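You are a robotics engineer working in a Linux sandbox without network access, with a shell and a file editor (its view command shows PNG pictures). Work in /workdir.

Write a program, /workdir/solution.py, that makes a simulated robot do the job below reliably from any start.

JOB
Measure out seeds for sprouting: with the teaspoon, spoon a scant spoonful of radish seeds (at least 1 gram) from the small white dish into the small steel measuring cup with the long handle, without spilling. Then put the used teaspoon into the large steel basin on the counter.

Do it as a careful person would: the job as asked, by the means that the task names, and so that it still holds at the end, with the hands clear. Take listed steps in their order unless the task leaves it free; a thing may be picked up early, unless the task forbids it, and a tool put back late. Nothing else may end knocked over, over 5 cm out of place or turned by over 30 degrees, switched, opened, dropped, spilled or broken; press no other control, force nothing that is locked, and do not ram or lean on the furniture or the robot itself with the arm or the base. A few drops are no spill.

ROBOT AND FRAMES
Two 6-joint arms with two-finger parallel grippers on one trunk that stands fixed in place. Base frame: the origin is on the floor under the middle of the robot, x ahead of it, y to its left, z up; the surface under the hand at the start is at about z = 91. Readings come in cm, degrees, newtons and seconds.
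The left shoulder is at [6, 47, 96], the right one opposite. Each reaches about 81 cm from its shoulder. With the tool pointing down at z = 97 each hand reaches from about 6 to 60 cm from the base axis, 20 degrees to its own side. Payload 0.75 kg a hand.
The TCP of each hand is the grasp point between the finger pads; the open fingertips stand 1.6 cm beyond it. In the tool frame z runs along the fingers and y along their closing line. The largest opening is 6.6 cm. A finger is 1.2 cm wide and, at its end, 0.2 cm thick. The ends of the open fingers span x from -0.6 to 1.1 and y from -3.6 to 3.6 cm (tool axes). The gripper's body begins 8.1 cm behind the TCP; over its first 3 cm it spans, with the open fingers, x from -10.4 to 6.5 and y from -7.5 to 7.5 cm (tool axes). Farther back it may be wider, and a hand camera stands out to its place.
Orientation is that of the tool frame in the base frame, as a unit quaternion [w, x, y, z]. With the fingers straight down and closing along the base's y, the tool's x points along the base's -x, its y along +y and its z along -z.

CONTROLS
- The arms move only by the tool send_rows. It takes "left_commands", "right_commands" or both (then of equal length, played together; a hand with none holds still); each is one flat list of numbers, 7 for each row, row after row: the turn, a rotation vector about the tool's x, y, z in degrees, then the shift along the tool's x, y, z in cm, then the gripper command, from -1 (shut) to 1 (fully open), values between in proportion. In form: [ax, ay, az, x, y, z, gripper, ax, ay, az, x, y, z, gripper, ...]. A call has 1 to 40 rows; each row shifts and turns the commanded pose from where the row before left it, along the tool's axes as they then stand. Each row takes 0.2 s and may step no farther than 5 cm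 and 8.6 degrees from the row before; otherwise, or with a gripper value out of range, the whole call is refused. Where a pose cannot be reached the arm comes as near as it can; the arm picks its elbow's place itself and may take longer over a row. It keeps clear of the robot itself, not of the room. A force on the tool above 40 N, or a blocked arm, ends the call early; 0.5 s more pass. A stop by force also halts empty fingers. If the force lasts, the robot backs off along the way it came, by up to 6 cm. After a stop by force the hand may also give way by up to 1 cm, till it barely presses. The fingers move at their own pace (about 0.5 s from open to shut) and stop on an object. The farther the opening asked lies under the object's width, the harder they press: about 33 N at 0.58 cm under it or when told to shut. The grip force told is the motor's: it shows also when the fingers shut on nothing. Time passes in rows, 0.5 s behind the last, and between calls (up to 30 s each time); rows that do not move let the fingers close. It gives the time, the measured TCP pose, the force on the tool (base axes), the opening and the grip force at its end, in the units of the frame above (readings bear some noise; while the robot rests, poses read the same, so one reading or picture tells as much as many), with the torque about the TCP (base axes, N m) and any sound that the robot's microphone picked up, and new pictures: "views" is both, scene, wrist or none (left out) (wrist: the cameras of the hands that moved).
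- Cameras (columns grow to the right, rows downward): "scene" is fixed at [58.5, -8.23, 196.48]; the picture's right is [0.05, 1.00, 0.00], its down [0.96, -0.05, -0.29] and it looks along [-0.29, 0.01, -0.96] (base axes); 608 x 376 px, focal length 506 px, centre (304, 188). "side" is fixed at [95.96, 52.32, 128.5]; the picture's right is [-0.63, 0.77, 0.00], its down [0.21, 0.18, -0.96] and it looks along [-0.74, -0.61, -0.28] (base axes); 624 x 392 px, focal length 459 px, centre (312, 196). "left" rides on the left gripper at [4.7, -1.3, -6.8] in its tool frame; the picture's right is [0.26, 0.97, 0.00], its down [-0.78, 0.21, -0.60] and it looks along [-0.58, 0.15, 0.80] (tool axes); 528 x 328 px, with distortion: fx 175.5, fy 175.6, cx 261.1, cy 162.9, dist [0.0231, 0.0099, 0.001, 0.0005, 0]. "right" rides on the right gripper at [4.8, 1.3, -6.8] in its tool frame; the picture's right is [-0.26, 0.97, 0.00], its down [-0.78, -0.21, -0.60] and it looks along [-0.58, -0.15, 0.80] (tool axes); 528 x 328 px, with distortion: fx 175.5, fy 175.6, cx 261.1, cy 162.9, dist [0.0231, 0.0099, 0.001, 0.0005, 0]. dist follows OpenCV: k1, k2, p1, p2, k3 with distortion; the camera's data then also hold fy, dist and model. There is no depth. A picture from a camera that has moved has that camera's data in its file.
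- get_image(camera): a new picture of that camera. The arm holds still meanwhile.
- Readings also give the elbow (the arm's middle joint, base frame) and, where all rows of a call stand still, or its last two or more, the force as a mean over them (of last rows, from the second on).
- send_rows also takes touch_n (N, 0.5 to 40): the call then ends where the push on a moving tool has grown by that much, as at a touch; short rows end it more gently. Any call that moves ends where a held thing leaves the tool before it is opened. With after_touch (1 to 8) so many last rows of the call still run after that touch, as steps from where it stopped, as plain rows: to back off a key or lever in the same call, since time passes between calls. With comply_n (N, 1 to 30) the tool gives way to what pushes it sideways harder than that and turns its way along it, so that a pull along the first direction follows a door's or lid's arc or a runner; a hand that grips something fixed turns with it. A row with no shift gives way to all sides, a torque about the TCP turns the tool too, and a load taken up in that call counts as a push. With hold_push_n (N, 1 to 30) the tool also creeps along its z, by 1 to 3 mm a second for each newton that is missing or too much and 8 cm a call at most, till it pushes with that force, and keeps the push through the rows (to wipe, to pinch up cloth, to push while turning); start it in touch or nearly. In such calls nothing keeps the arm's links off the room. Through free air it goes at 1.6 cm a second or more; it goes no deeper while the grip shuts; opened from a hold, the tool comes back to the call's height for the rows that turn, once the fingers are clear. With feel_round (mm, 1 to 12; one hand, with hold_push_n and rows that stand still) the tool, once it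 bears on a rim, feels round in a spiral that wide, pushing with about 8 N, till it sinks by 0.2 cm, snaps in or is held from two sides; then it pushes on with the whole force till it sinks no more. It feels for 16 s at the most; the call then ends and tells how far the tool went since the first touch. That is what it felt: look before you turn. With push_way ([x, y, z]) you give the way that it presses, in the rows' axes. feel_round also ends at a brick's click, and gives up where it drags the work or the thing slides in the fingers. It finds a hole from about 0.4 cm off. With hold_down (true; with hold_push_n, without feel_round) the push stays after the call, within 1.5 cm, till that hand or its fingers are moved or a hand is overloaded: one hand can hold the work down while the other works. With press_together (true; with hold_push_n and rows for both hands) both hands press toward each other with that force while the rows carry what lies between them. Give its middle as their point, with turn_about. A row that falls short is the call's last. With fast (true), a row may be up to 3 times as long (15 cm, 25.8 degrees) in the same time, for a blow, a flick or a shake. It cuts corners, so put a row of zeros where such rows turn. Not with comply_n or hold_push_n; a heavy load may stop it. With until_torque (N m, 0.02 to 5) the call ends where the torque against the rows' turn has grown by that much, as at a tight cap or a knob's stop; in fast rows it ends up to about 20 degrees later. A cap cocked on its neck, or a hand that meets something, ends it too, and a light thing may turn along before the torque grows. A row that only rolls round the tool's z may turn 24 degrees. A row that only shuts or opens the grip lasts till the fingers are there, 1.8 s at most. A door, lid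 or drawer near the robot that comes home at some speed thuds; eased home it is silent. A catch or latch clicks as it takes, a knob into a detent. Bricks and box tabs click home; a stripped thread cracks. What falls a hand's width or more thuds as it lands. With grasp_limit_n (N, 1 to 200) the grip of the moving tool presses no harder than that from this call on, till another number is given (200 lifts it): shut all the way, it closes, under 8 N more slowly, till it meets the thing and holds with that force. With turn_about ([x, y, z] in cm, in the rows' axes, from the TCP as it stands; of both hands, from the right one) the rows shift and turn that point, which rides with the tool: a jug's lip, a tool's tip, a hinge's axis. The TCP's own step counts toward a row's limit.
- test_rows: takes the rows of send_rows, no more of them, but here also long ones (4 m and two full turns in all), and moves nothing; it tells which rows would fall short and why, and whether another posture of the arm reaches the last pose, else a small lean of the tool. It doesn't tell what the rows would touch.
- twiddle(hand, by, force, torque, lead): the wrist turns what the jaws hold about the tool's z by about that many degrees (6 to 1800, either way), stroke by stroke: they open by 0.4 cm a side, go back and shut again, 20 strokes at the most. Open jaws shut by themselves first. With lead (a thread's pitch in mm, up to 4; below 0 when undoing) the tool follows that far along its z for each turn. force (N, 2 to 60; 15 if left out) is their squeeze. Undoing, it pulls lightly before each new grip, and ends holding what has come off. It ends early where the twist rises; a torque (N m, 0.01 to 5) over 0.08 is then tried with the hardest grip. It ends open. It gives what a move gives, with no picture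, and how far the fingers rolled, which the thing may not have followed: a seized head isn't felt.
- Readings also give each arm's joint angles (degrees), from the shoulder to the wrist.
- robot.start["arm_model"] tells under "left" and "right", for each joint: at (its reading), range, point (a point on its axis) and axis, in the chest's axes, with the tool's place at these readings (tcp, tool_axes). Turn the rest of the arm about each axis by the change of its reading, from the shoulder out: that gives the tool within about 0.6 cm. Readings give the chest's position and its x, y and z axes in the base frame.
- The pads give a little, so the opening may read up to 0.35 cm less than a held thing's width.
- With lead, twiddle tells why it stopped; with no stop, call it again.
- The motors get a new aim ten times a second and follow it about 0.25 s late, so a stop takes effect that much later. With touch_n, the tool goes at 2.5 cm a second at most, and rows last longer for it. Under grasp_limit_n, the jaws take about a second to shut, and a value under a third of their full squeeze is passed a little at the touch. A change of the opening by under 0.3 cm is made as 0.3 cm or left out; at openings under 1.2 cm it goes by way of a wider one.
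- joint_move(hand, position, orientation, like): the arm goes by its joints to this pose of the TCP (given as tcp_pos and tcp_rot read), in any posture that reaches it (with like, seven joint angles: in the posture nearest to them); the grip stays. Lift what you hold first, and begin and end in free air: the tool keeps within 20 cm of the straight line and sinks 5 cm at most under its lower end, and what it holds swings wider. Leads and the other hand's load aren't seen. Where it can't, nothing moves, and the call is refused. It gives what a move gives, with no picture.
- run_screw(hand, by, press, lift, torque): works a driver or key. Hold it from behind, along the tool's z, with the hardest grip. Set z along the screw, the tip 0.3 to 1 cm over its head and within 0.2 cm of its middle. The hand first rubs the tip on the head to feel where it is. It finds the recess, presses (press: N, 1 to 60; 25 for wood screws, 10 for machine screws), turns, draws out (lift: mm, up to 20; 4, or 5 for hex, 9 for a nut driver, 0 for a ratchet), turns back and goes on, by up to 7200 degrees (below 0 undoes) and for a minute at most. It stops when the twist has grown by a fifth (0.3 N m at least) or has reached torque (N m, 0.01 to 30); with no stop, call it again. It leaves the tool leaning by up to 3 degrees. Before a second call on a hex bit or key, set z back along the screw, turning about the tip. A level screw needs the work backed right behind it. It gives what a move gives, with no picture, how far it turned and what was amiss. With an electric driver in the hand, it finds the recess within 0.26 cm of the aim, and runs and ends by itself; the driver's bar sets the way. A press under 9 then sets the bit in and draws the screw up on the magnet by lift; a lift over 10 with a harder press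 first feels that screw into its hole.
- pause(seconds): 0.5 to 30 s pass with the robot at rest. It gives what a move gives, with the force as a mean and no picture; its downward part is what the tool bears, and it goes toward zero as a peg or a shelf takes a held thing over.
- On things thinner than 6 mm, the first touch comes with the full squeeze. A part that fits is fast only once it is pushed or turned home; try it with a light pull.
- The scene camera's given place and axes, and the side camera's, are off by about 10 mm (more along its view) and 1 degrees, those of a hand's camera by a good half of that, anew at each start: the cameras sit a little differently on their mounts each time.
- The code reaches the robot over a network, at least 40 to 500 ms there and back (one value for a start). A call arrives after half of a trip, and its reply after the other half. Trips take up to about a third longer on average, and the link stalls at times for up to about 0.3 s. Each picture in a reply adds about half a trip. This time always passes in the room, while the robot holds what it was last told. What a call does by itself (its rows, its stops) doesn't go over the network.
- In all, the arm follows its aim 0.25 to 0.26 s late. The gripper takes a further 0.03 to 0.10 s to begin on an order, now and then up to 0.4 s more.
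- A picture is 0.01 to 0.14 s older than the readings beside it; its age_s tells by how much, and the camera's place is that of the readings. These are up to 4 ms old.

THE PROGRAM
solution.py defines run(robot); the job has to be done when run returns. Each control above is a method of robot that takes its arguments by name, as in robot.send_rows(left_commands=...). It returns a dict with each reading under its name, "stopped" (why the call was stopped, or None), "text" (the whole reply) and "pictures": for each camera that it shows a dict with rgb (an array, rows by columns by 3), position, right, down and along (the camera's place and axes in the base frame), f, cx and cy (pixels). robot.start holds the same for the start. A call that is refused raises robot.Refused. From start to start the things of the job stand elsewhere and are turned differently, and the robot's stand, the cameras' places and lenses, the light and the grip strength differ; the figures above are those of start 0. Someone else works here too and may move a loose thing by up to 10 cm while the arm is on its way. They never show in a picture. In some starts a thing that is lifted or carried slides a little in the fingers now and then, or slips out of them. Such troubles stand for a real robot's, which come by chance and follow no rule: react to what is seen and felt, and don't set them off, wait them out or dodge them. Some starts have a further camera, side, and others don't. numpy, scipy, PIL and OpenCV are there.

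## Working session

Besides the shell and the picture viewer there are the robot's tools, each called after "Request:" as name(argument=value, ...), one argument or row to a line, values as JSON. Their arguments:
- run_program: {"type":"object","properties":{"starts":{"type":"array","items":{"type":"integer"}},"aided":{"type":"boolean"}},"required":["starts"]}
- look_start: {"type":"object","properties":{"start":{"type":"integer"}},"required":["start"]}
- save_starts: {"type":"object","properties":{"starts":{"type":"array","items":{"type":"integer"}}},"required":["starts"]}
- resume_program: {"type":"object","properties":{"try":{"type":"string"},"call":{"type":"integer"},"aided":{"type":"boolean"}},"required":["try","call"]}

Start 0 reads:
time: 0.0
left_tcp_pos: [28.85, 20.58, 118.63]
left_tcp_rot: [-0.004, 0.001, 1.0, 0.004]
left_contact_force: [0.0, 0.3, -1.0]
left_ft_torque: [-0.03, 0.0, 0.01]
left_grip_width: 6.59
left_gripper_force: 0.0
left_joint angles: [49.1, 4.2, 0.0, 59.8, 0.1, 116.5, 49.0]
left_elbow: [11.3, 40.81, 125.49]
right_tcp_pos: [30.02, -47.02, 115.86]
right_tcp_rot: [-0.003, -0.002, 1.0, -0.001]
right_contact_force: [-0.4, 0.2, 0.1]
right_ft_torque: [0.01, -0.05, 0.01]
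right_grip_width: 6.59
right_gripper_force: 0.0
right_joint angles: [0.0, -19.3, 0.0, 90.7, -0.1, 108.9, -0.2]
right_elbow: [1.7, -46.98, 126.29]
chest position: [-0.01, 0.0, 96.0]
chest axes: [[1.0, 0.0, 0.0], [0.0, 1.0, 0.0], [0.0, 0.0, 1.0]]
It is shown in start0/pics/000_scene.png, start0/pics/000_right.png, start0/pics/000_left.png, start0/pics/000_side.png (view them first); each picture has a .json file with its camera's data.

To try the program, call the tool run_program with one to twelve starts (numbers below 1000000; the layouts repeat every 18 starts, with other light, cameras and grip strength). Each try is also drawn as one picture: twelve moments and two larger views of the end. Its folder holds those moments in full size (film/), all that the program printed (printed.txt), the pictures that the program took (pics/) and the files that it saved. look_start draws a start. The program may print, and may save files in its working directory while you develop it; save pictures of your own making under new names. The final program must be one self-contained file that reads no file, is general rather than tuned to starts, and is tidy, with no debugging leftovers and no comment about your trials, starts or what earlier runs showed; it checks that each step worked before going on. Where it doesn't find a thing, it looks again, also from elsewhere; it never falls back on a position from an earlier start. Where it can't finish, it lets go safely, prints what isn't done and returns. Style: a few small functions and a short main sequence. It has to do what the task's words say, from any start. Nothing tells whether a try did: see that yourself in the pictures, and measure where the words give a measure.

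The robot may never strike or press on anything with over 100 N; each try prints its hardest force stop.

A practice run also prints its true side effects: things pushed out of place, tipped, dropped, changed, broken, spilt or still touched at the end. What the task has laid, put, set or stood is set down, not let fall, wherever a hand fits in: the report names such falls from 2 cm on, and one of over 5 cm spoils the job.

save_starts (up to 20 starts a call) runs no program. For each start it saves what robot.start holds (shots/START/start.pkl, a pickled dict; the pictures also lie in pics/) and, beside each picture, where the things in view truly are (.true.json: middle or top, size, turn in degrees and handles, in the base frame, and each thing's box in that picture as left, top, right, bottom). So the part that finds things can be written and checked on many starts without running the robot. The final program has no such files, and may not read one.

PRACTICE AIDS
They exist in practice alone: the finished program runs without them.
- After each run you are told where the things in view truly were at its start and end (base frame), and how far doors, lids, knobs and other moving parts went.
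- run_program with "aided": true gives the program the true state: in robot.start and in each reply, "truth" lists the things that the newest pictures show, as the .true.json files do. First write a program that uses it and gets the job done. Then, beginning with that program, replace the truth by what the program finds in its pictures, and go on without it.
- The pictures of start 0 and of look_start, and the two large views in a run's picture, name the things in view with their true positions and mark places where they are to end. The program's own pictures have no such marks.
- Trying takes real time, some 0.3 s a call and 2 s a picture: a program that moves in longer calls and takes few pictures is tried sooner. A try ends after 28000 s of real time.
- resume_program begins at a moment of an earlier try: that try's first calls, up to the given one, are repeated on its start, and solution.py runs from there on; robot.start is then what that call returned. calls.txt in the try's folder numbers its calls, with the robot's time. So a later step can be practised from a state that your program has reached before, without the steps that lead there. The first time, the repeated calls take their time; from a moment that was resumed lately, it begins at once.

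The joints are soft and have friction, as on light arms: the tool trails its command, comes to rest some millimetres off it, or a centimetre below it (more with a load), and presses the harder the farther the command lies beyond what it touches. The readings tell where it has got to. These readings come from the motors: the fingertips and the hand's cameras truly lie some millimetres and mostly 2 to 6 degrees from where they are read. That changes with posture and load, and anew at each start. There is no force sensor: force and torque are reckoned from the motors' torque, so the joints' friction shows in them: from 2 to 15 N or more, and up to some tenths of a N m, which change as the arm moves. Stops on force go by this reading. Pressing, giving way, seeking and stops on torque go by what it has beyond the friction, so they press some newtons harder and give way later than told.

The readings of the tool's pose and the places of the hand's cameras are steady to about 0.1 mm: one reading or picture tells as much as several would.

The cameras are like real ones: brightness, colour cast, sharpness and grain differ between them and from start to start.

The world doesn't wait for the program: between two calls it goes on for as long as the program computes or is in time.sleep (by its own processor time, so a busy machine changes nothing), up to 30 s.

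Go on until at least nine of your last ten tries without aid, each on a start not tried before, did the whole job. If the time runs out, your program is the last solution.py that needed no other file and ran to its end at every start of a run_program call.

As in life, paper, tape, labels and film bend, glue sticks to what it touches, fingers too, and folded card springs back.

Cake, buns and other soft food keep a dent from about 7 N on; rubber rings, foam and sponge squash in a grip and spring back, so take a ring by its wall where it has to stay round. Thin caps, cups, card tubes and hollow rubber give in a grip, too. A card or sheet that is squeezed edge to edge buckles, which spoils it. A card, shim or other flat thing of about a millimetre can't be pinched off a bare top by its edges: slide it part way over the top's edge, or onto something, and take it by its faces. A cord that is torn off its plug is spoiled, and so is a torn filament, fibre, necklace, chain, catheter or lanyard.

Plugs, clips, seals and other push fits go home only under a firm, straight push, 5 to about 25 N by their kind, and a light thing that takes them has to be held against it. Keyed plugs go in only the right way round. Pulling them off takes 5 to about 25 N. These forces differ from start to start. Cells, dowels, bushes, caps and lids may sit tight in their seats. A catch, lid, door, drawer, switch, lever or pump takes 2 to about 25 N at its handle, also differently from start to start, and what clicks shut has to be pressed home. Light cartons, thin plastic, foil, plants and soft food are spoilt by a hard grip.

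```bash
cd /workdir; ls -laR . | head -50; cat start0/pics/*.json; nproc; python3 -V; python3 -c "import cv2, scipy, numpy; print(cv2.__version__, scipy.__version__, numpy.__version__)"
```

```text
.:
total 16
drwxr-xr-x  4 agent agent 4096 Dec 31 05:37 .
drwxr-xr-x 22 root  root  4096 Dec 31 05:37 ..
drwxr-xr-x  2 agent agent 4096 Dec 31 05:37 pics
drwxr-xr-x  3 agent agent 4096 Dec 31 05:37 start0

./pics:
total 8
drwxr-xr-x 2 agent agent 4096 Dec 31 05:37 .
drwxr-xr-x 4 agent agent 4096 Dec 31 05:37 ..

./start0:
total 12
drwxr-xr-x 3 agent agent 4096 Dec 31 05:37 .
drwxr-xr-x 4 agent agent 4096 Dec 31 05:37 ..
drwxr-xr-x 2 agent agent 4096 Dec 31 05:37 pics

./start0/pics:
total 1156
drwxr-xr-x 2 agent agent   4096 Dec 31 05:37 .
drwxr-xr-x 3 agent agent   4096 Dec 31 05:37 ..
-rw-r--r-- 1 agent agent    271 Jan  1  1970 000_left.json
-rw-r--r-- 1 agent agent 248064 Jan  1  1970 000_left.png
-rw-r--r-- 1 agent agent    275 Jan  1  1970 000_right.json
-rw-r--r-- 1 agent agent 244313 Jan  1  1970 000_right.png
-rw-r--r-- 1 agent agent    194 Jan  1  1970 000_scene.json
-rw-r--r-- 1 agent agent 325443 Jan  1  1970 000_scene.png
-rw-r--r-- 1 agent agent    195 Jan  1  1970 000_side.json
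-rw-r--r-- 1 agent agent 335024 Jan  1  1970 000_side.png
{"position": [24.21, 19.25, 125.48], "right": [-0.2542, 0.9671, 0.0071], "down": [0.7799, 0.2006, 0.5929], "along": [0.572, 0.1562, -0.8053], "f": 175.5, "cx": 261.1, "cy": 162.9, "fy": 175.6, "dist": [0.0231, 0.0099, 0.001, 0.0005, 0], "model": "radial", "age_s": 0.027}{"position": [25.25, -45.74, 122.66], "right": [0.2541, 0.9671, -0.0035], "down": [0.7794, -0.2026, 0.5928], "along": [0.5727, -0.1533, -0.8053], "f": 175.5, "cx": 261.1, "cy": 162.9, "fy": 175.6, "dist": [0.0231, 0.0099, 0.001, 0.0005, 0], "model": "radial", "age_s": 0.044}{"position": [58.5, -8.23, 196.48], "right": [0.0515, 0.9987, 0.0], "down": [0.9569, -0.0493, -0.2861], "along": [-0.2857, 0.0147, -0.9582], "f": 505.5, "cx": 304.0, "cy": 188.0, "age_s": 0.022}{"position": [95.96, 52.32, 128.5], "right": [-0.6348, 0.7727, 0.0], "down": [0.2144, 0.1761, -0.9607], "along": [-0.7424, -0.6098, -0.2774], "f": 458.6, "cx": 312.0, "cy": 196.0, "age_s": 0.024}2
Python 3.13.15
4.12.0 1.16.1 2.3.5
```

View /workdir/start0/pics/000_scene.png

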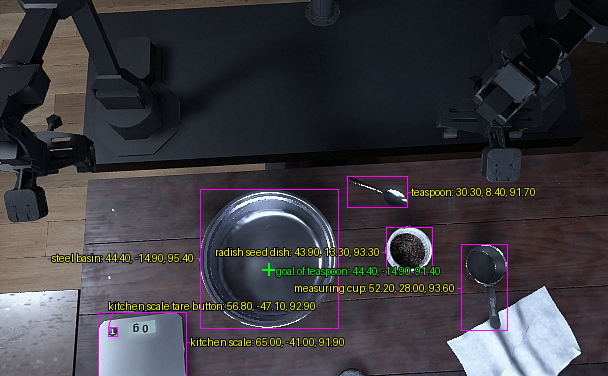

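View /workdir/start0/pics/000_right.png

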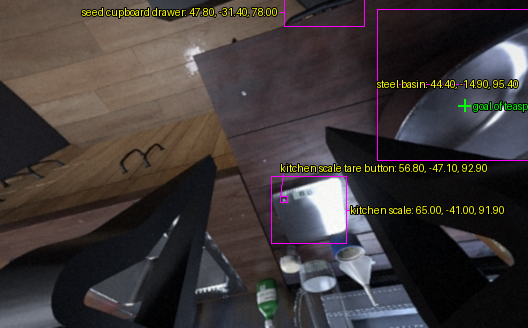

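View /workdir/start0/pics/000_left.png

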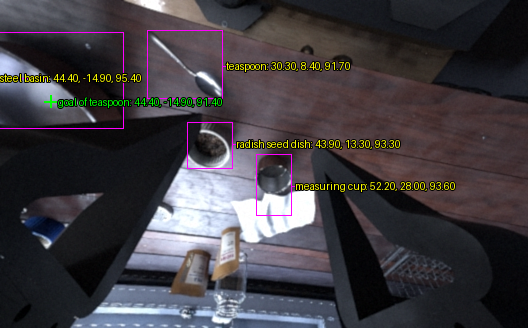

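View /workdir/start0/pics/000_side.png

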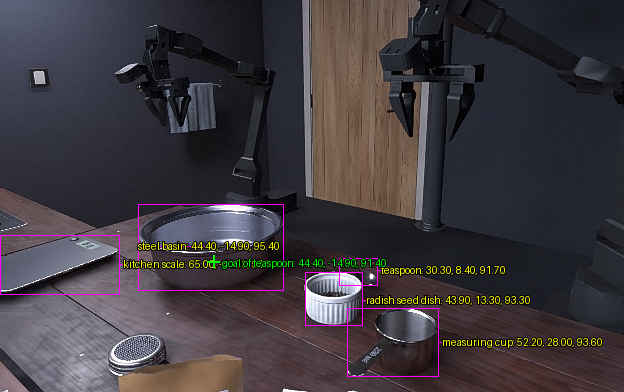

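Request:
save_starts(
  starts=[0,1,2,3,4,5,6,7,8,9,10,11,12,13,14,15,16,17],
)

```text
shots/0: start.pkl, pics/000_scene.true.json, pics/000_right.true.json, pics/000_left.true.json, pics/000_side.true.json
shots/1: start.pkl, pics/000_scene.true.json, pics/000_right.true.json, pics/000_left.true.json, pics/000_side.true.json
shots/2: start.pkl, pics/000_scene.true.json, pics/000_right.true.json, pics/000_left.true.json, pics/000_side.true.json
shots/3: start.pkl, pics/000_scene.true.json, pics/000_right.true.json, pics/000_left.true.json, pics/000_side.true.json
shots/4: start.pkl, pics/000_scene.true.json, pics/000_right.true.json, pics/000_left.true.json, pics/000_side.true.json
shots/5: start.pkl, pics/000_scene.true.json, pics/000_right.true.json, pics/000_left.true.json, pics/000_side.true.json
shots/6: start.pkl, pics/000_scene.true.json, pics/000_right.true.json, pics/000_left.true.json, pics/000_side.true.json
shots/7: start.pkl, pics/000_scene.true.json, pics/000_right.true.json, pics/000_left.true.json, pics/000_side.true.json
shots/8: start.pkl, pics/000_scene.true.json, pics/000_right.true.json, pics/000_left.true.json, pics/000_side.true.json
shots/9: start.pkl, pics/000_scene.true.json, pics/000_right.true.json, pics/000_left.true.json, pics/000_side.true.json
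shots/10: start.pkl, pics/000_scene.true.json, pics/000_right.true.json, pics/000_left.true.json, pics/000_side.true.json
shots/11: start.pkl, pics/000_scene.true.json, pics/000_right.true.json, pics/000_left.true.json, pics/000_side.true.json
shots/12: start.pkl, pics/000_scene.true.json, pics/000_right.true.json, pics/000_left.true.json, pics/000_side.true.json
shots/13: start.pkl, pics/000_scene.true.json, pics/000_right.true.json, pics/000_left.true.json, pics/000_side.true.json
shots/14: start.pkl, pics/000_scene.true.json, pics/000_right.true.json, pics/000_left.true.json, pics/000_side.true.json
shots/15: start.pkl, pics/000_scene.true.json, pics/000_right.true.json, pics/000_left.true.json, pics/000_side.true.json
shots/16: start.pkl, pics/000_scene.true.json, pics/000_right.true.json, pics/000_left.true.json, pics/000_side.true.json
shots/17: start.pkl, pics/000_scene.true.json, pics/000_right.true.json, pics/000_left.true.json, pics/000_side.true.json
```

```bash
cd /workdir; ls shots/0 shots/0/pics; cat shots/0/pics/000_scene.true.json; echo; python3 -c "
import pickle
d=pickle.load(open('shots/0/start.pkl','rb'))
for k,v in d.items():
    if k=='pictures':
        for c,p in v.items(): print(c,{a:(b if a!='rgb' else b.shape) for a,b in p.items()})
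    else: print(k,':',v)
"
```

```text
shots/0:
pics
start.pkl

shots/0/pics:
000_left.json
000_left.png
000_left.true.json
000_right.json
000_right.png
000_right.true.json
000_scene.json
000_scene.png
000_scene.true.json
000_side.json
000_side.png
000_side.true.json
{"time_s": 0.0, "things": [{"name": "teaspoon", "centre": [30.3, 8.4, 91.7], "size": [14.0, 3.4, 1.4], "yaw": 60.0, "tilt": 0, "foot_top_z": [91.0, 92.4], "handles": [[29.3, 6.7, 91.9]], "box": [347, 176, 407, 207]}, {"name": "radish seed dish", "centre": [43.9, 13.3, 93.3], "size": [9.0, 8.8, 4.6], "yaw": -117.0, "tilt": 0, "foot_top_z": [91.0, 95.6], "box": [386, 227, 432, 272]}, {"name": "measuring cup", "centre": [52.2, 28.0, 93.6], "size": [16.5, 7.8, 5.2], "yaw": 0.0, "tilt": 0, "foot_top_z": [91.0, 96.2], "handles": [[57.1, 28.0, 96.0]], "box": [461, 244, 507, 330]}, {"name": "basin", "top": [44.4, -14.9, 91.4], "size": [15.0, 15.0], "yaw": 1.0}, {"name": "kitchen scale tare button", "centre": [56.8, -47.1, 92.9], "handles": [[56.8, -47.1, 93.1]], "moves": "slides", "axis": [0.0, 0.0, -1.0], "now": -0.0, "shut_open": [0.0, 0.2], "box": [108, 327, 117, 336]}, {"name": "steel basin", "centre": [44.4, -14.9, 95.4], "size": [26.3, 26.3, 8.9], "yaw": 1.0, "tilt": 0, "foot_top_z": [91.0, 99.9], "box": [200, 189, 338, 328]}, {"name": "kitchen scale", "centre": [65.0, -41.0, 91.9], "size": [17.0, 22.0, 1.8], "yaw": -86.0, "tilt": 0, "foot_top_z": [91.0, 92.8], "box": [98, 312, 186, 376]}, {"name": "seed cupboard drawer", "centre": [47.8, -31.4, 78.0], "handles": [[23.0, -31.4, 79.7]], "moves": "slides", "axis": [-1.0, 0.0, 0.0], "now": 0.0, "shut_open": [0.0, 47.5]}]}
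stopped : None
text : time: 0.0
left_tcp_pos: [28.85, 20.58, 118.63]
left_tcp_rot: [-0.004, 0.001, 1.0, 0.004]
left_contact_force: [0.0, 0.3, -1.0]
left_ft_torque: [-0.03, 0.0, 0.01]
left_grip_width: 6.59
left_gripper_force: 0.0
left_joint angles: [49.1, 4.2, 0.0, 59.8, 0.1, 116.5, 49.0]
left_elbow: [11.3, 40.81, 125.49]
right_tcp_pos: [30.02, -47.02, 115.86]
right_tcp_rot: [-0.003, -0.002, 1.0, -0.001]
right_contact_force: [-0.4, 0.2, 0.1]
right_ft_torque: [0.01, -0.05, 0.01]
right_grip_width: 6.59
right_gripper_force: 0.0
right_joint angles: [0.0, -19.3, 0.0, 90.7, -0.1, 108.9, -0.2]
right_elbow: [1.7, -46.98, 126.29]
chest position: [-0.01, 0.0, 96.0]
chest axes: [[1.0, 0.0, 0.0], [0.0, 1.0, 0.0], [0.0, 0.0, 1.0]]
time : 0.0
left_tcp_pos : [28.85, 20.58, 118.63]
left_tcp_rot : [-0.004, 0.001, 1.0, 0.004]
left_contact_force : [0.0, 0.3, -1.0]
left_ft_torque : [-0.03, 0.0, 0.01]
left_grip_width : 6.59
left_gripper_force : 0.0
left_joint angles : [49.1, 4.2, 0.0, 59.8, 0.1, 116.5, 49.0]
left_elbow : [11.3, 40.81, 125.49]
right_tcp_pos : [30.02, -47.02, 115.86]
right_tcp_rot : [-0.003, -0.002, 1.0, -0.001]
right_contact_force : [-0.4, 0.2, 0.1]
right_ft_torque : [0.01, -0.05, 0.01]
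right_grip_width : 6.59
right_gripper_force : 0.0
right_joint angles : [0.0, -19.3, 0.0, 90.7, -0.1, 108.9, -0.2]
right_elbow : [1.7, -46.98, 126.29]
chest position : [-0.01, 0.0, 96.0]
chest axes : [[1.0, 0.0, 0.0], [0.0, 1.0, 0.0], [0.0, 0.0, 1.0]]
scene {'position': array([ 58.5 ,  -8.23, 196.48]), 'right': array([0.0515, 0.9987, 0.    ]), 'down': array([ 0.9569, -0.0493, -0.2861]), 'along': array([-0.2857,  0.0147, -0.9582]), 'f': 505.5, 'cx': 304.0, 'cy': 188.0, 'age_s': 0.022, 'rgb': (376, 608, 3)}
right {'position': array([ 25.25, -45.74, 122.66]), 'right': array([ 0.2541,  0.9671, -0.0035]), 'down': array([ 0.7794, -0.2026,  0.5928]), 'along': array([ 0.5727, -0.1533, -0.8053]), 'f': 175.5, 'cx': 261.1, 'cy': 162.9, 'fy': 175.6, 'dist': array([0.0231, 0.0099, 0.001 , 0.0005, 0.    ]), 'model': 'radial', 'age_s': 0.044, 'rgb': (328, 528, 3)}
left {'position': array([ 24.21,  19.25, 125.48]), 'right': array([-0.2542,  0.9671,  0.0071]), 'down': array([0.7799, 0.2006, 0.5929]), 'along': array([ 0.572 ,  0.1562, -0.8053]), 'f': 175.5, 'cx': 261.1, 'cy': 162.9, 'fy': 175.6, 'dist': array([0.0231, 0.0099, 0.001 , 0.0005, 0.    ]), 'model': 'radial', 'age_s': 0.027, 'rgb': (328, 528, 3)}
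side {'position': array([ 95.96,  52.32, 128.5 ]), 'right': array([-0.6348,  0.7727,  0.    ]), 'down': array([ 0.2144,  0.1761, -0.9607]), 'along': array([-0.7424, -0.6098, -0.2774]), 'f': 458.6, 'cx': 312.0, 'cy': 196.0, 'age_s': 0.024, 'rgb': (392, 624, 3)}
arm_model : {'left': {'at': [49.09, 4.22, 0.0, 59.8, 0.1, 116.54, 49.01], 'range': [[-175.0, 175.0], [-104.0, 70.0], [0.0, 0.0], [2.0, 178.0], [-175.0, 175.0], [-105.0, 126.0], [-175.0, 175.0]], 'point': [[6.0, 47.0, -4.8], [6.0, 47.0, 0.0], [6.0, 47.0, 0.0], [11.34, 40.84, 29.48], [23.11, 27.25, 38.24], [29.0, 20.46, 42.62], [28.92, 20.53, 32.14]], 'axis': [[0.0, 0.0, -1.0], [0.7557, 0.6549, 0.0], [0.0, 0.0, 0.0], [0.7557, 0.6549, 0.0], [-0.5888, 0.6794, -0.4379], [0.7562, 0.6543, -0.0015], [0.0077, -0.0065, 1.0]], 'slides': [False, False, False, False, False, False, False], 'tcp': [28.85, 20.59, 22.64], 'tool_axes': [[-1.0, 0.0013, 0.0069], [0.0013, 1.0, 0.0065], [-0.0069, 0.0065, -1.0]]}, 'right': {'at': [0.04, -19.27, 0.0, 90.7, -0.1, 108.94, -0.19], 'range': [[-175.0, 175.0], [-104.0, 70.0], [0.0, 0.0], [2.0, 178.0], [-175.0, 175.0], [-105.0, 126.0], [-175.0, 175.0]], 'point': [[6.0, -47.0, -4.81], [6.0, -47.0, 0.0], [6.0, -47.0, 0.0], [1.72, -47.0, 30.28], [20.68, -46.99, 36.65], [30.16, -46.98, 39.84], [30.09, -47.0, 29.36]], 'axis': [[0.0, 0.0, 1.0], [-0.0007, 1.0, 0.0], [0.0, 0.0, 0.0], [-0.0007, 1.0, 0.0], [0.9479, 0.0007, 0.3184], [-0.0002, 1.0, -0.0016], [-0.0065, -0.0016, -1.0]], 'slides': [False, False, False, False, False, False, False], 'tcp': [30.04, -47.02, 19.86], 'tool_axes': [[-1.0, -0.0026, 0.0057], [-0.0026, 1.0, -0.0016], [-0.0057, -0.0016, -1.0]]}}
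```

```bash
cd /workdir; cat > lay.py <<'E'
import pickle,json,numpy as np,cv2
ims=[]
for s in range(18):
    d=pickle.load(open(f'shots/{s}/start.pkl','rb'))
    ims.append(d['pictures']['scene']['rgb'])
    print(s,list(d['pictures']),ims[-1].shape,d['left_tcp_pos'],d['right_tcp_pos'],d['chest position'],d['pictures']['scene']['position'])
for k in range(3):
    H=max(i.shape[0] for i in ims);W=max(i.shape[1] for i in ims)
    M=np.zeros((3*H,2*W,3),np.uint8)
    for j,i in enumerate(ims[6*k:6*k+6]):
        M[j//2*H:j//2*H+i.shape[0],j%2*W:j%2*W+i.shape[1]]=i
    cv2.imwrite(f'pics/lay{k}.png',M[...,::-1])
E
python3 lay.py
```

```text
0 ['scene', 'right', 'left', 'side'] (376, 608, 3) [28.85, 20.58, 118.63] [30.02, -47.02, 115.86] [-0.01, 0.0, 96.0] [ 58.5   -8.23 196.48]
1 ['scene', 'right', 'left', 'side'] (376, 608, 3) [29.66, 19.48, 118.6] [30.05, -47.01, 115.84] [-0.01, -0.01, 96.01] [ 39.85 -21.12 201.54]
2 ['scene', 'right', 'left', 'side'] (376, 608, 3) [28.01, 21.74, 118.6] [30.01, -47.0, 115.82] [0.01, 0.01, 95.99] [ 74.07  -5.17 194.69]
3 ['scene', 'right', 'left', 'side'] (376, 608, 3) [28.71, 20.83, 118.63] [30.04, -46.98, 115.81] [0.01, 0.01, 96.02] [ 62.21 -17.83 196.01]
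4 ['scene', 'right', 'left', 'side'] (376, 608, 3) [25.39, 13.98, 118.58] [30.06, -47.04, 115.78] [0.01, -0.01, 96.0] [ 65.02   5.61 194.7 ]
5 ['scene', 'right', 'left', 'side'] (376, 608, 3) [30.3, 18.26, 118.57] [30.05, -46.97, 115.88] [0.01, 0.02, 95.98] [ 68.35  -1.61 195.72]
6 ['scene', 'right', 'left', 'side'] (376, 608, 3) [30.07, 18.92, 118.57] [30.09, -47.03, 115.79] [0.0, 0.01, 96.0] [ 15.66 -33.57 194.21]
7 ['scene', 'right', 'left', 'side'] (376, 608, 3) [28.95, 30.23, 118.69] [30.09, -47.0, 115.81] [-0.01, 0.01, 96.0] [ 49.64  -0.49 203.21]
8 ['scene', 'right', 'left', 'side'] (376, 608, 3) [25.14, 14.54, 118.54] [30.05, -47.04, 115.87] [-0.01, -0.01, 96.0] [ 49.1   -7.55 198.82]
9 ['scene', 'right', 'left', 'side'] (376, 608, 3) [29.12, 20.31, 118.64] [30.08, -47.0, 115.82] [-0.01, 0.01, 95.99] [ 54.87 -11.38 199.05]
10 ['scene', 'right', 'left', 'side'] (376, 608, 3) [27.44, 22.53, 120.89] [30.03, -46.96, 115.9] [-0.0, 0.01, 96.01] [ 65.86 -18.33 198.96]
11 ['scene', 'right', 'left', 'side'] (376, 608, 3) [30.32, 18.39, 118.59] [30.03, -46.98, 115.84] [0.0, -0.01, 95.98] [ 45.46  -3.75 200.86]
12 ['scene', 'right', 'left', 'side'] (376, 608, 3) [31.26, 27.87, 118.61] [30.08, -47.02, 115.82] [-0.01, 0.01, 95.99] [ 60.99  -7.93 197.74]
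13 ['scene', 'right', 'left', 'side'] (376, 608, 3) [28.45, 21.14, 118.61] [30.04, -47.03, 115.88] [-0.01, -0.01, 96.01] [ 57.56 -16.67 197.62]
14 ['scene', 'right', 'left', 'side'] (376, 608, 3) [25.16, 14.52, 118.52] [30.03, -46.97, 115.82] [0.01, -0.0, 96.0] [ 53.84 -16.04 200.49]
15 ['scene', 'right', 'left', 'side'] (376, 608, 3) [29.92, 18.99, 118.52] [30.03, -46.97, 115.84] [0.0, 0.0, 96.0] [ 65.   -21.95 192.73]
16 ['scene', 'right', 'left', 'side'] (376, 608, 3) [30.38, 18.24, 118.59] [30.06, -47.0, 115.86] [-0.01, -0.01, 96.01] [ 63.69 -19.27 195.47]
17 ['scene', 'right', 'left', 'side'] (376, 608, 3) [29.99, 29.22, 118.65] [30.02, -46.97, 115.86] [-0.01, 0.01, 96.01] [ 57.7   -5.98 202.02]
```

View /workdir/pics/lay0.png

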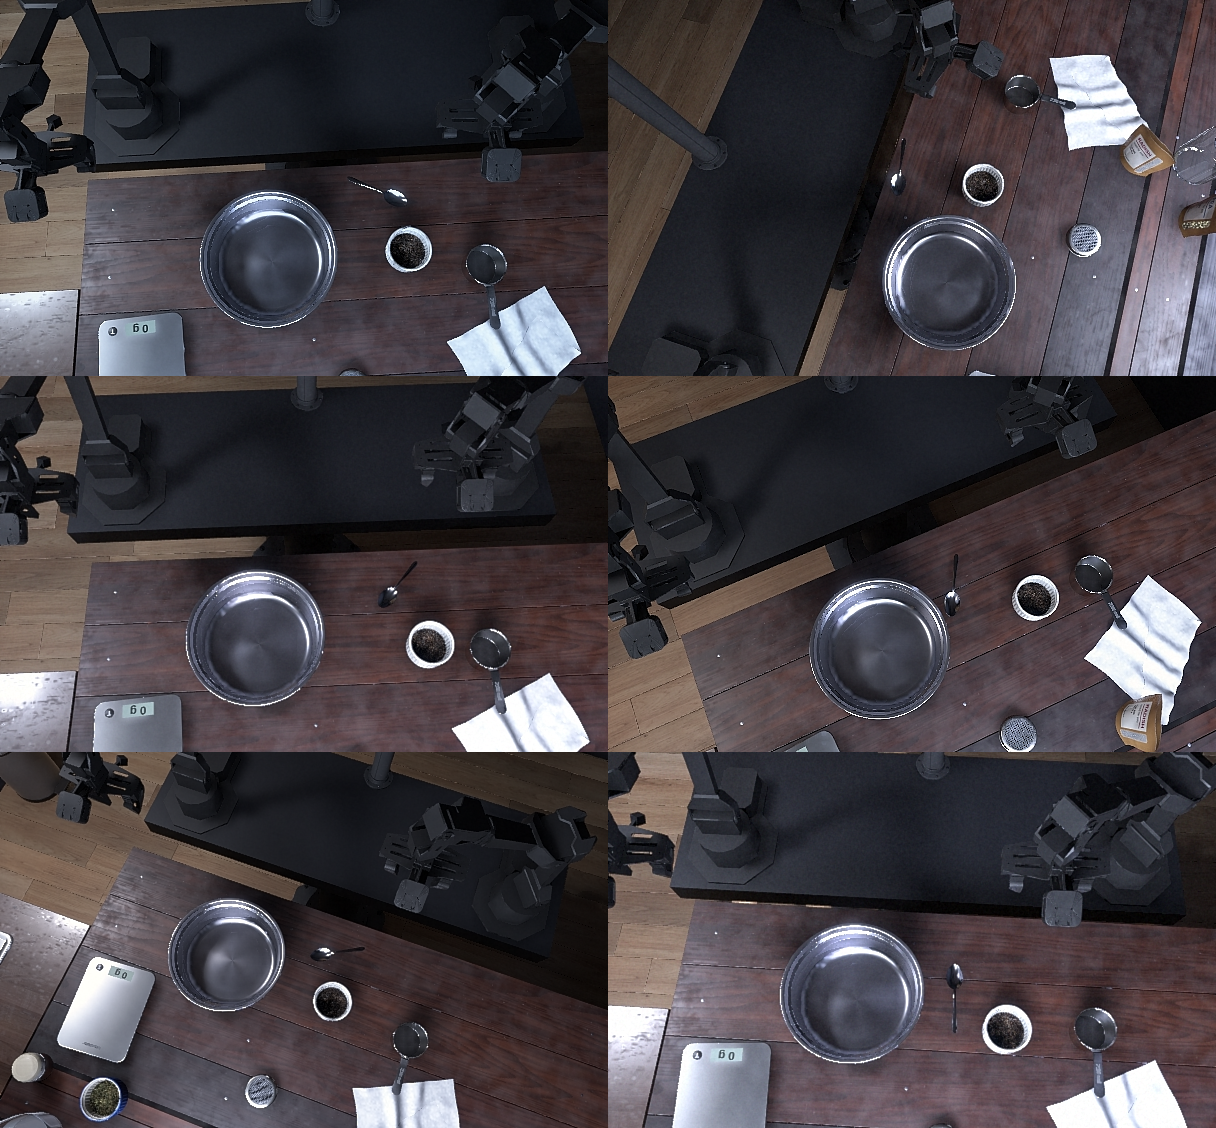

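View /workdir/pics/lay1.png

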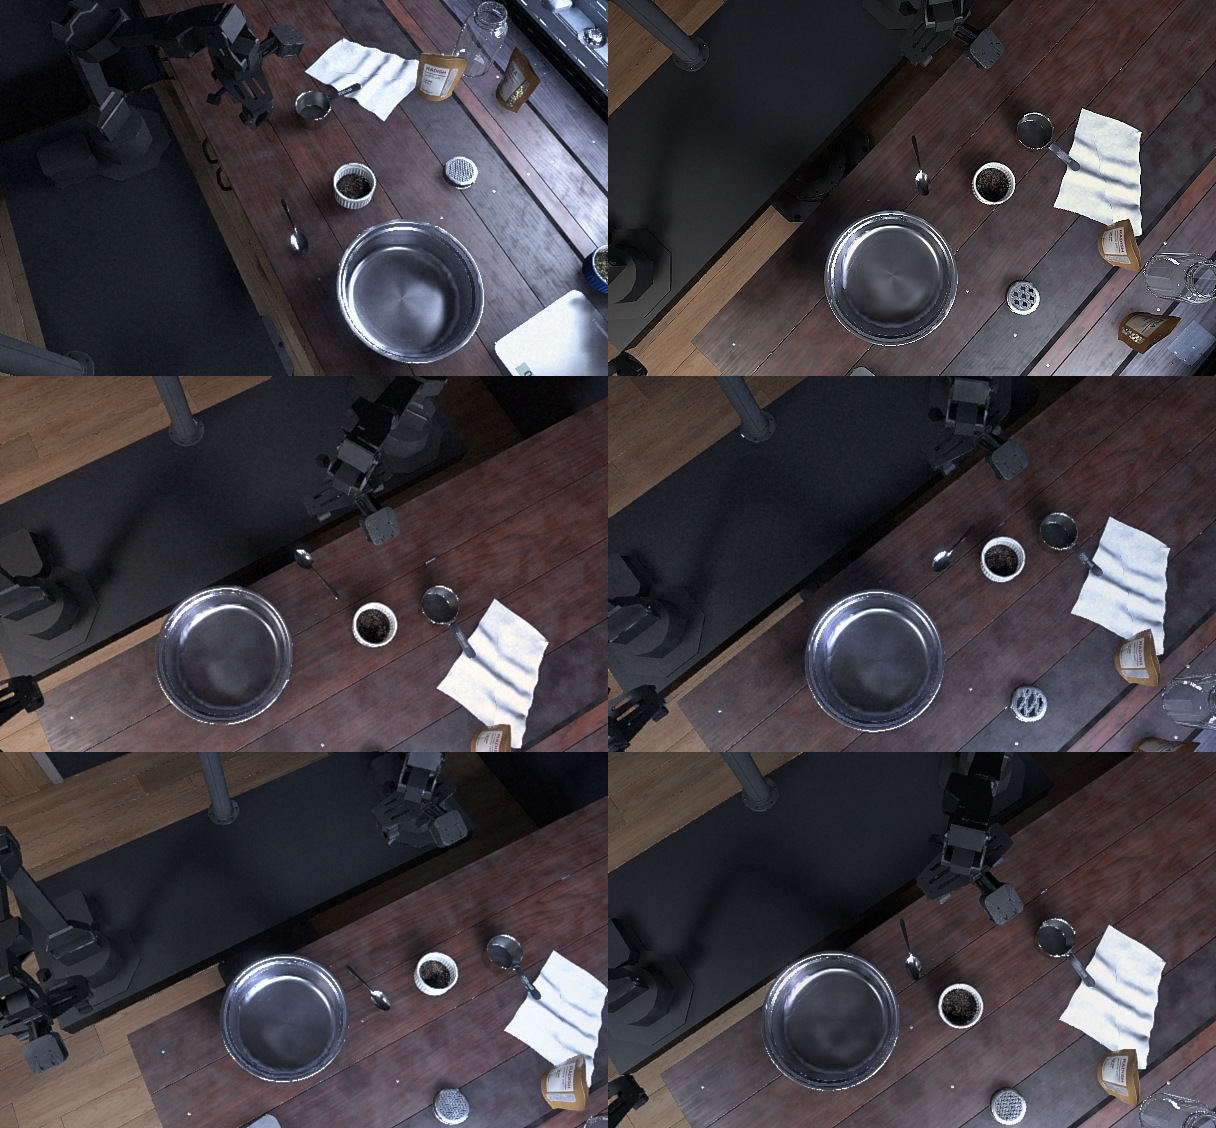

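View /workdir/pics/lay2.png

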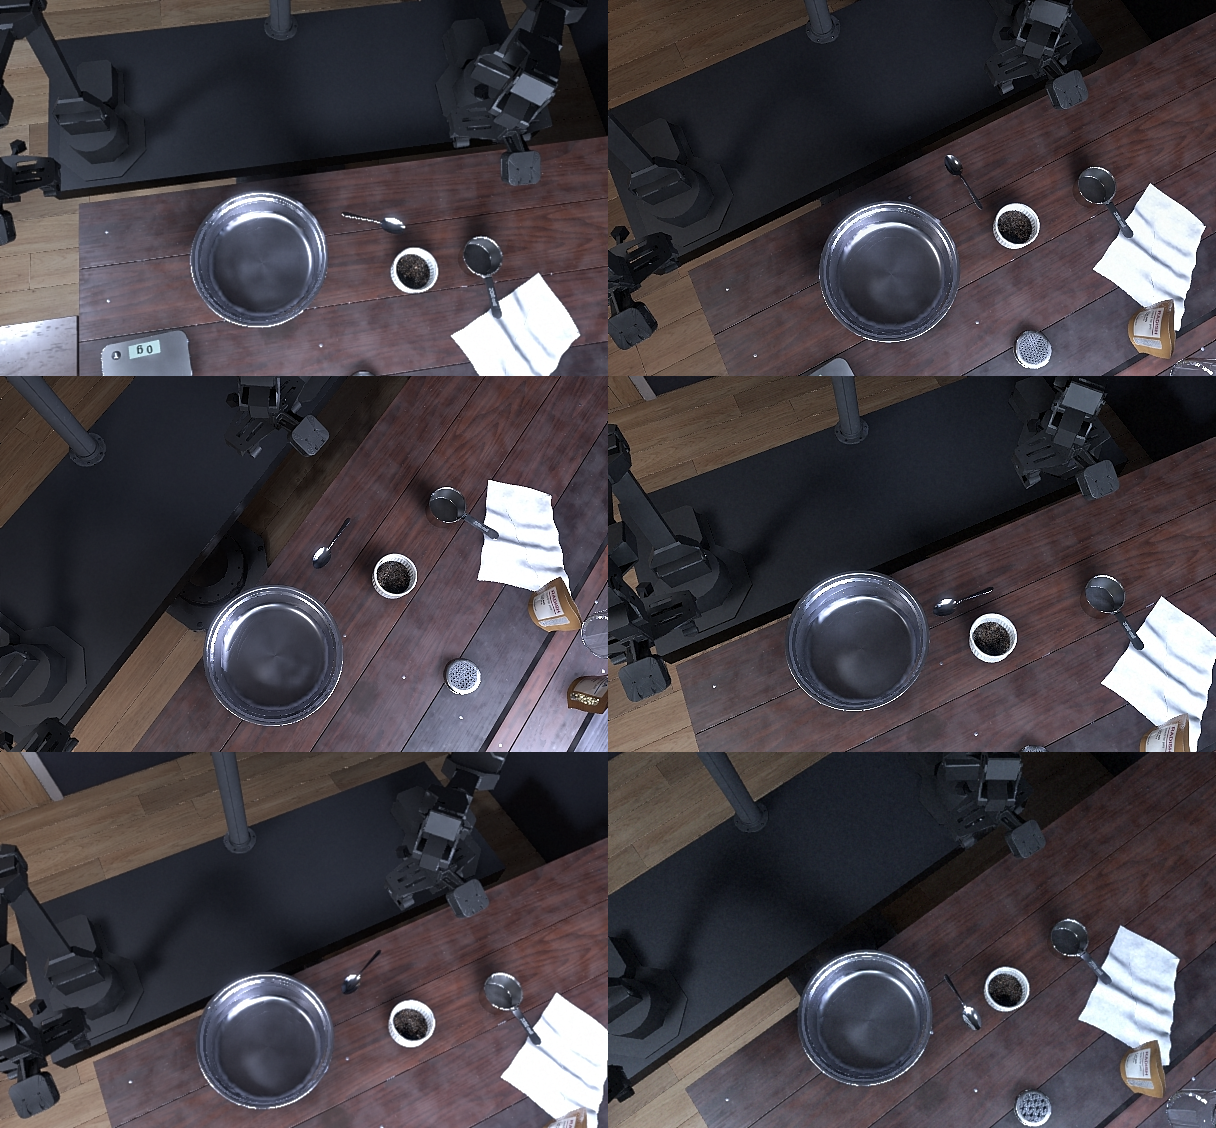

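```bash
cd /workdir; cat > tr.py <<'E'
import json,sys
for s in range(18):
    T={}
    for c in ['scene','left','right','side']:
        try:
            for t in json.load(open(f'shots/{s}/pics/000_{c}.true.json'))['things']: T[t['name']]=t
        except FileNotFoundError: pass
    print(s)
    for n in ['teaspoon','radish seed dish','measuring cup','steel basin','basin']:
        t=T.get(n); print('   ',n,{k:v for k,v in t.items() if k not in('name','box','tilt')} if t else None)
    print('    ',[n for n in T][5:])
E
python3 tr.py
```

```text
0
    teaspoon {'centre': [30.3, 8.4, 91.7], 'size': [14.0, 3.4, 1.4], 'yaw': 60.0, 'foot_top_z': [91.0, 92.4], 'handles': [[29.3, 6.7, 91.9]]}
    radish seed dish {'centre': [43.9, 13.3, 93.3], 'size': [9.0, 8.8, 4.6], 'yaw': -117.0, 'foot_top_z': [91.0, 95.6]}
    measuring cup {'centre': [52.2, 28.0, 93.6], 'size': [16.5, 7.8, 5.2], 'yaw': 0.0, 'foot_top_z': [91.0, 96.2], 'handles': [[57.1, 28.0, 96.0]]}
    steel basin {'centre': [44.4, -14.9, 95.4], 'size': [26.3, 26.3, 8.9], 'yaw': 1.0, 'foot_top_z': [91.0, 99.9]}
    basin {'top': [44.4, -14.9, 91.4], 'size': [15.0, 15.0], 'yaw': 1.0}
     ['steel basin', 'kitchen scale', 'seed cupboard drawer']
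1
    teaspoon {'centre': [26.5, 8.9, 91.7], 'size': [14.0, 3.4, 1.4], 'yaw': -79.0, 'foot_top_z': [91.0, 92.4], 'handles': [[26.1, 10.9, 91.9]]}
    radish seed dish {'centre': [45.4, 9.6, 93.3], 'size': [9.0, 8.8, 4.6], 'yaw': 13.0, 'foot_top_z': [91.0, 95.6]}
    measuring cup {'centre': [52.2, 33.0, 93.6], 'size': [16.5, 7.8, 5.2], 'yaw': 0.0, 'foot_top_z': [91.0, 96.2], 'handles': [[57.1, 33.0, 96.0]]}
    steel basin {'centre': [44.0, -13.0, 95.4], 'size': [26.3, 26.3, 8.9], 'yaw': -90.0, 'foot_top_z': [91.0, 99.9]}
    basin {'top': [44.0, -13.0, 91.4], 'size': [15.0, 15.0], 'yaw': -90.0}
     ['steel basin', 'kitchen scale']
2
    teaspoon {'centre': [37.1, 17.4, 91.7], 'size': [14.0, 3.4, 1.4], 'yaw': -42.0, 'foot_top_z': [91.0, 92.4], 'handles': [[35.6, 18.7, 91.9]]}
    radish seed dish {'centre': [51.2, 21.7, 93.3], 'size': [9.0, 8.8, 4.6], 'yaw': 166.0, 'foot_top_z': [91.0, 95.6]}
    measuring cup {'centre': [57.2, 33.0, 93.6], 'size': [16.5, 7.8, 5.2], 'yaw': 0.0, 'foot_top_z': [91.0, 96.2], 'handles': [[62.1, 33.0, 96.0]]}
    steel basin {'centre': [49.0, -13.0, 95.4], 'size': [26.3, 26.3, 8.9], 'yaw': -90.0, 'foot_top_z': [91.0, 99.9]}
    basin {'top': [49.0, -13.0, 91.4], 'size': [15.0, 15.0], 'yaw': -90.0}
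     ['steel basin']
3
    teaspoon {'centre': [42.4, 1.5, 91.7], 'size': [14.0, 3.4, 1.4], 'yaw': -31.0, 'foot_top_z': [91.0, 92.4], 'handles': [[40.7, 2.5, 91.9]]}
    radish seed dish {'centre': [52.3, 15.3, 93.3], 'size': [9.0, 8.8, 4.6], 'yaw': -174.0, 'foot_top_z': [91.0, 95.6]}
    measuring cup {'centre': [57.2, 28.0, 93.6], 'size': [16.5, 7.8, 5.2], 'yaw': 0.0, 'foot_top_z': [91.0, 96.2], 'handles': [[62.1, 28.0, 96.0]]}
    steel basin {'centre': [49.0, -18.0, 95.4], 'size': [26.3, 26.3, 8.9], 'yaw': -90.0, 'foot_top_z': [91.0, 99.9]}
    basin {'top': [49.0, -18.0, 91.4], 'size': [15.0, 15.0], 'yaw': -90.0}
     ['steel basin']
4
    teaspoon {'centre': [38.1, 6.0, 91.7], 'size': [14.0, 3.4, 1.4], 'yaw': -60.0, 'foot_top_z': [91.0, 92.4], 'handles': [[37.1, 7.7, 91.9]]}
    radish seed dish {'centre': [50.6, 8.6, 93.3], 'size': [9.0, 8.8, 4.6], 'yaw': -71.0, 'foot_top_z': [91.0, 95.6]}
    measuring cup {'centre': [57.2, 28.0, 93.6], 'size': [16.5, 7.8, 5.2], 'yaw': 0.0, 'foot_top_z': [91.0, 96.2], 'handles': [[62.1, 28.0, 96.0]]}
    steel basin {'centre': [49.0, -18.0, 95.4], 'size': [26.3, 26.3, 8.9], 'yaw': -90.0, 'foot_top_z': [91.0, 99.9]}
    basin {'top': [49.0, -18.0, 91.4], 'size': [15.0, 15.0], 'yaw': -90.0}
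     ['steel basin']
5
    teaspoon {'centre': [42.5, 6.6, 91.7], 'size': [14.0, 3.4, 1.4], 'yaw': -178.0, 'foot_top_z': [91.0, 92.4], 'handles': [[44.5, 6.7, 91.9]]}
    radish seed dish {'centre': [48.7, 16.6, 93.3], 'size': [9.0, 8.8, 4.6], 'yaw': -176.0, 'foot_top_z': [91.0, 95.6]}
    measuring cup {'centre': [52.2, 33.0, 93.6], 'size': [16.5, 7.8, 5.2], 'yaw': 0.0, 'foot_top_z': [91.0, 96.2], 'handles': [[57.1, 33.0, 96.0]]}
    steel basin {'centre': [44.0, -13.0, 95.4], 'size': [26.3, 26.3, 8.9], 'yaw': -90.0, 'foot_top_z': [91.0, 99.9]}
    basin {'top': [44.0, -13.0, 91.4], 'size': [15.0, 15.0], 'yaw': -90.0}
     ['steel basin', 'kitchen scale']
6
    teaspoon {'centre': [31.6, 5.5, 91.7], 'size': [14.0, 3.4, 1.4], 'yaw': -96.0, 'foot_top_z': [91.0, 92.4], 'handles': [[31.8, 7.5, 91.9]]}
    radish seed dish {'centre': [46.9, 7.0, 93.3], 'size': [9.0, 8.8, 4.6], 'yaw': 105.0, 'foot_top_z': [91.0, 95.6]}
    measuring cup {'centre': [52.2, 28.0, 93.6], 'size': [16.5, 7.8, 5.2], 'yaw': 0.0, 'foot_top_z': [91.0, 96.2], 'handles': [[57.1, 28.0, 96.0]]}
    steel basin {'centre': [44.0, -18.0, 95.4], 'size': [26.3, 26.3, 8.9], 'yaw': -90.0, 'foot_top_z': [91.0, 99.9]}
    basin {'top': [44.0, -18.0, 91.4], 'size': [15.0, 15.0], 'yaw': -90.0}
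     ['steel basin', 'kitchen scale', 'seed cupboard drawer']
7
    teaspoon {'centre': [39.3, 16.2, 91.7], 'size': [14.0, 3.4, 1.4], 'yaw': -36.0, 'foot_top_z': [91.0, 92.4], 'handles': [[37.7, 17.4, 91.9]]}
    radish seed dish {'centre': [54.0, 23.7, 93.3], 'size': [9.0, 8.8, 4.6], 'yaw': 5.0, 'foot_top_z': [91.0, 95.6]}
    measuring cup {'centre': [57.2, 38.0, 93.6], 'size': [16.5, 7.8, 5.2], 'yaw': 0.0, 'foot_top_z': [91.0, 96.2], 'handles': [[62.1, 38.0, 96.0]]}
    steel basin None
    basin {'top': [51.2, -5.5, 91.4], 'size': [15.0, 15.0], 'yaw': -174.0}
     []
8
    teaspoon {'centre': [29.1, 9.4, 91.7], 'size': [14.0, 3.4, 1.4], 'yaw': -167.0, 'foot_top_z': [91.0, 92.4], 'handles': [[31.0, 9.9, 91.9]]}
    radish seed dish {'centre': [44.8, 14.1, 93.3], 'size': [9.0, 8.8, 4.6], 'yaw': 12.0, 'foot_top_z': [91.0, 95.6]}
    measuring cup {'centre': [52.2, 28.0, 93.6], 'size': [16.5, 7.8, 5.2], 'yaw': 0.0, 'foot_top_z': [91.0, 96.2], 'handles': [[57.1, 28.0, 96.0]]}
    steel basin {'centre': [35.6, -15.5, 95.4], 'size': [26.3, 26.3, 8.9], 'yaw': -88.0, 'foot_top_z': [91.0, 99.9]}
    basin {'top': [35.6, -15.5, 91.4], 'size': [15.0, 15.0], 'yaw': -88.0}
     ['steel basin', 'kitchen scale', 'seed cupboard drawer']
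9
    teaspoon {'centre': [35.9, 14.9, 91.7], 'size': [14.0, 3.4, 1.4], 'yaw': -81.0, 'foot_top_z': [91.0, 92.4], 'handles': [[35.6, 16.9, 91.9]]}
    radish seed dish {'centre': [44.7, 20.4, 93.3], 'size': [9.0, 8.8, 4.6], 'yaw': 2.0, 'foot_top_z': [91.0, 95.6]}
    measuring cup {'centre': [52.2, 33.0, 93.6], 'size': [16.5, 7.8, 5.2], 'yaw': 0.0, 'foot_top_z': [91.0, 96.2], 'handles': [[57.1, 33.0, 96.0]]}
    steel basin {'centre': [44.0, -13.0, 95.4], 'size': [26.3, 26.3, 8.9], 'yaw': -90.0, 'foot_top_z': [91.0, 99.9]}
    basin {'top': [44.0, -13.0, 91.4], 'size': [15.0, 15.0], 'yaw': -90.0}
     ['steel basin', 'kitchen scale']
10
    teaspoon {'centre': [44.8, 7.7, 91.7], 'size': [14.0, 3.4, 1.4], 'yaw': 12.0, 'foot_top_z': [91.0, 92.4], 'handles': [[42.8, 7.3, 91.9]]}
    radish seed dish {'centre': [49.7, 22.3, 93.3], 'size': [9.0, 8.8, 4.6], 'yaw': 168.0, 'foot_top_z': [91.0, 95.6]}
    measuring cup {'centre': [57.2, 38.0, 93.6], 'size': [16.5, 7.8, 5.2], 'yaw': 0.0, 'foot_top_z': [91.0, 96.2], 'handles': [[62.1, 38.0, 96.0]]}
    steel basin {'centre': [43.4, -12.4, 95.4], 'size': [26.3, 26.3, 8.9], 'yaw': 92.0, 'foot_top_z': [91.0, 99.9]}
    basin {'top': [43.4, -12.4, 91.4], 'size': [15.0, 15.0], 'yaw': 92.0}
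     ['steel basin']
11
    teaspoon {'centre': [32.0, 7.0, 91.7], 'size': [14.0, 3.4, 1.4], 'yaw': -21.0, 'foot_top_z': [91.0, 92.4], 'handles': [[30.1, 7.7, 91.9]]}
    radish seed dish {'centre': [48.0, 8.6, 93.3], 'size': [9.0, 8.8, 4.6], 'yaw': -155.0, 'foot_top_z': [91.0, 95.6]}
    measuring cup {'centre': [52.2, 33.0, 93.6], 'size': [16.5, 7.8, 5.2], 'yaw': 0.0, 'foot_top_z': [91.0, 96.2], 'handles': [[57.1, 33.0, 96.0]]}
    steel basin {'centre': [35.5, -14.1, 95.4], 'size': [26.3, 26.3, 8.9], 'yaw': -89.0, 'foot_top_z': [91.0, 99.9]}
    basin {'top': [35.5, -14.1, 91.4], 'size': [15.0, 15.0], 'yaw': -89.0}
     ['steel basin', 'kitchen scale']
12
    teaspoon {'centre': [36.7, 13.0, 91.7], 'size': [14.0, 3.4, 1.4], 'yaw': 66.0, 'foot_top_z': [91.0, 92.4], 'handles': [[35.9, 11.2, 91.9]]}
    radish seed dish {'centre': [48.7, 19.0, 93.3], 'size': [9.0, 8.8, 4.6], 'yaw': 170.0, 'foot_top_z': [91.0, 95.6]}
    measuring cup {'centre': [52.2, 33.0, 93.6], 'size': [16.5, 7.8, 5.2], 'yaw': 0.0, 'foot_top_z': [91.0, 96.2], 'handles': [[57.1, 33.0, 96.0]]}
    steel basin {'centre': [42.4, -11.8, 95.4], 'size': [26.3, 26.3, 8.9], 'yaw': -89.0, 'foot_top_z': [91.0, 99.9]}
    basin {'top': [42.4, -11.8, 91.4], 'size': [15.0, 15.0], 'yaw': -89.0}
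     ['steel basin', 'kitchen scale']
13
    teaspoon {'centre': [33.6, 10.0, 91.7], 'size': [14.0, 3.4, 1.4], 'yaw': -176.0, 'foot_top_z': [91.0, 92.4], 'handles': [[35.6, 10.1, 91.9]]}
    radish seed dish {'centre': [47.4, 14.2, 93.3], 'size': [9.0, 8.8, 4.6], 'yaw': 103.0, 'foot_top_z': [91.0, 95.6]}
    measuring cup {'centre': [52.2, 33.0, 93.6], 'size': [16.5, 7.8, 5.2], 'yaw': 0.0, 'foot_top_z': [91.0, 96.2], 'handles': [[57.1, 33.0, 96.0]]}
    steel basin {'centre': [44.0, -13.0, 95.4], 'size': [26.3, 26.3, 8.9], 'yaw': -90.0, 'foot_top_z': [91.0, 99.9]}
    basin {'top': [44.0, -13.0, 91.4], 'size': [15.0, 15.0], 'yaw': -90.0}
     ['steel basin', 'kitchen scale']
14
    teaspoon {'centre': [42.2, 13.1, 91.7], 'size': [14.0, 3.4, 1.4], 'yaw': -88.0, 'foot_top_z': [91.0, 92.4], 'handles': [[42.1, 15.1, 91.9]]}
    radish seed dish {'centre': [57.2, 13.9, 93.3], 'size': [9.0, 8.8, 4.6], 'yaw': 171.0, 'foot_top_z': [91.0, 95.6]}
    measuring cup {'centre': [62.2, 33.0, 93.6], 'size': [16.5, 7.8, 5.2], 'yaw': 0.0, 'foot_top_z': [91.0, 96.2], 'handles': [[67.1, 33.0, 96.0]]}
    steel basin {'centre': [46.3, -13.8, 95.4], 'size': [26.3, 26.3, 8.9], 'yaw': -1.0, 'foot_top_z': [91.0, 99.9]}
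    basin {'top': [46.3, -13.8, 91.4], 'size': [15.0, 15.0], 'yaw': -1.0}
     ['kitchen scale tare button']
15
    teaspoon {'centre': [36.0, 3.0, 91.7], 'size': [14.0, 3.4, 1.4], 'yaw': -90.0, 'foot_top_z': [91.0, 92.4], 'handles': [[36.0, 5.0, 91.9]]}
    radish seed dish {'centre': [46.0, 3.9, 93.3], 'size': [9.0, 8.8, 4.6], 'yaw': -55.0, 'foot_top_z': [91.0, 95.6]}
    measuring cup {'centre': [52.2, 28.0, 93.6], 'size': [16.5, 7.8, 5.2], 'yaw': 0.0, 'foot_top_z': [91.0, 96.2], 'handles': [[57.1, 28.0, 96.0]]}
    steel basin {'centre': [36.4, -20.2, 95.4], 'size': [26.3, 26.3, 8.9], 'yaw': -96.0, 'foot_top_z': [91.0, 99.9]}
    basin {'top': [36.4, -20.2, 91.4], 'size': [15.0, 15.0], 'yaw': -96.0}
     ['kitchen scale tare button', 'kitchen scale', 'seed cupboard drawer']
16
    teaspoon {'centre': [30.1, 9.8, 91.7], 'size': [14.0, 3.4, 1.4], 'yaw': -65.0, 'foot_top_z': [91.0, 92.4], 'handles': [[29.2, 11.6, 91.9]]}
    radish seed dish {'centre': [45.4, 12.8, 93.3], 'size': [9.0, 8.8, 4.6], 'yaw': -22.0, 'foot_top_z': [91.0, 95.6]}
    measuring cup {'centre': [52.2, 33.0, 93.6], 'size': [16.5, 7.8, 5.2], 'yaw': 0.0, 'foot_top_z': [91.0, 96.2], 'handles': [[57.1, 33.0, 96.0]]}
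    steel basin {'centre': [36.6, -15.9, 95.4], 'size': [26.3, 26.3, 8.9], 'yaw': 89.0, 'foot_top_z': [91.0, 99.9]}
    basin {'top': [36.6, -15.9, 91.4], 'size': [15.0, 15.0], 'yaw': 89.0}
     ['steel basin', 'kitchen scale']
17
    teaspoon {'centre': [49.5, 12.0, 91.7], 'size': [14.0, 3.4, 1.4], 'yaw': -7.0, 'foot_top_z': [91.0, 92.4], 'handles': [[47.5, 12.3, 91.9]]}
    radish seed dish {'centre': [53.3, 20.7, 93.3], 'size': [9.0, 8.8, 4.6], 'yaw': -91.0, 'foot_top_z': [91.0, 95.6]}
    measuring cup {'centre': [57.2, 38.0, 93.6], 'size': [16.5, 7.8, 5.2], 'yaw': 0.0, 'foot_top_z': [91.0, 96.2], 'handles': [[62.1, 38.0, 96.0]]}
    steel basin {'centre': [40.7, -6.2, 95.4], 'size': [26.3, 26.3, 8.9], 'yaw': 84.0, 'foot_top_z': [91.0, 99.9]}
    basin {'top': [40.7, -6.2, 91.4], 'size': [15.0, 15.0], 'yaw': 84.0}
     ['steel basin']
```

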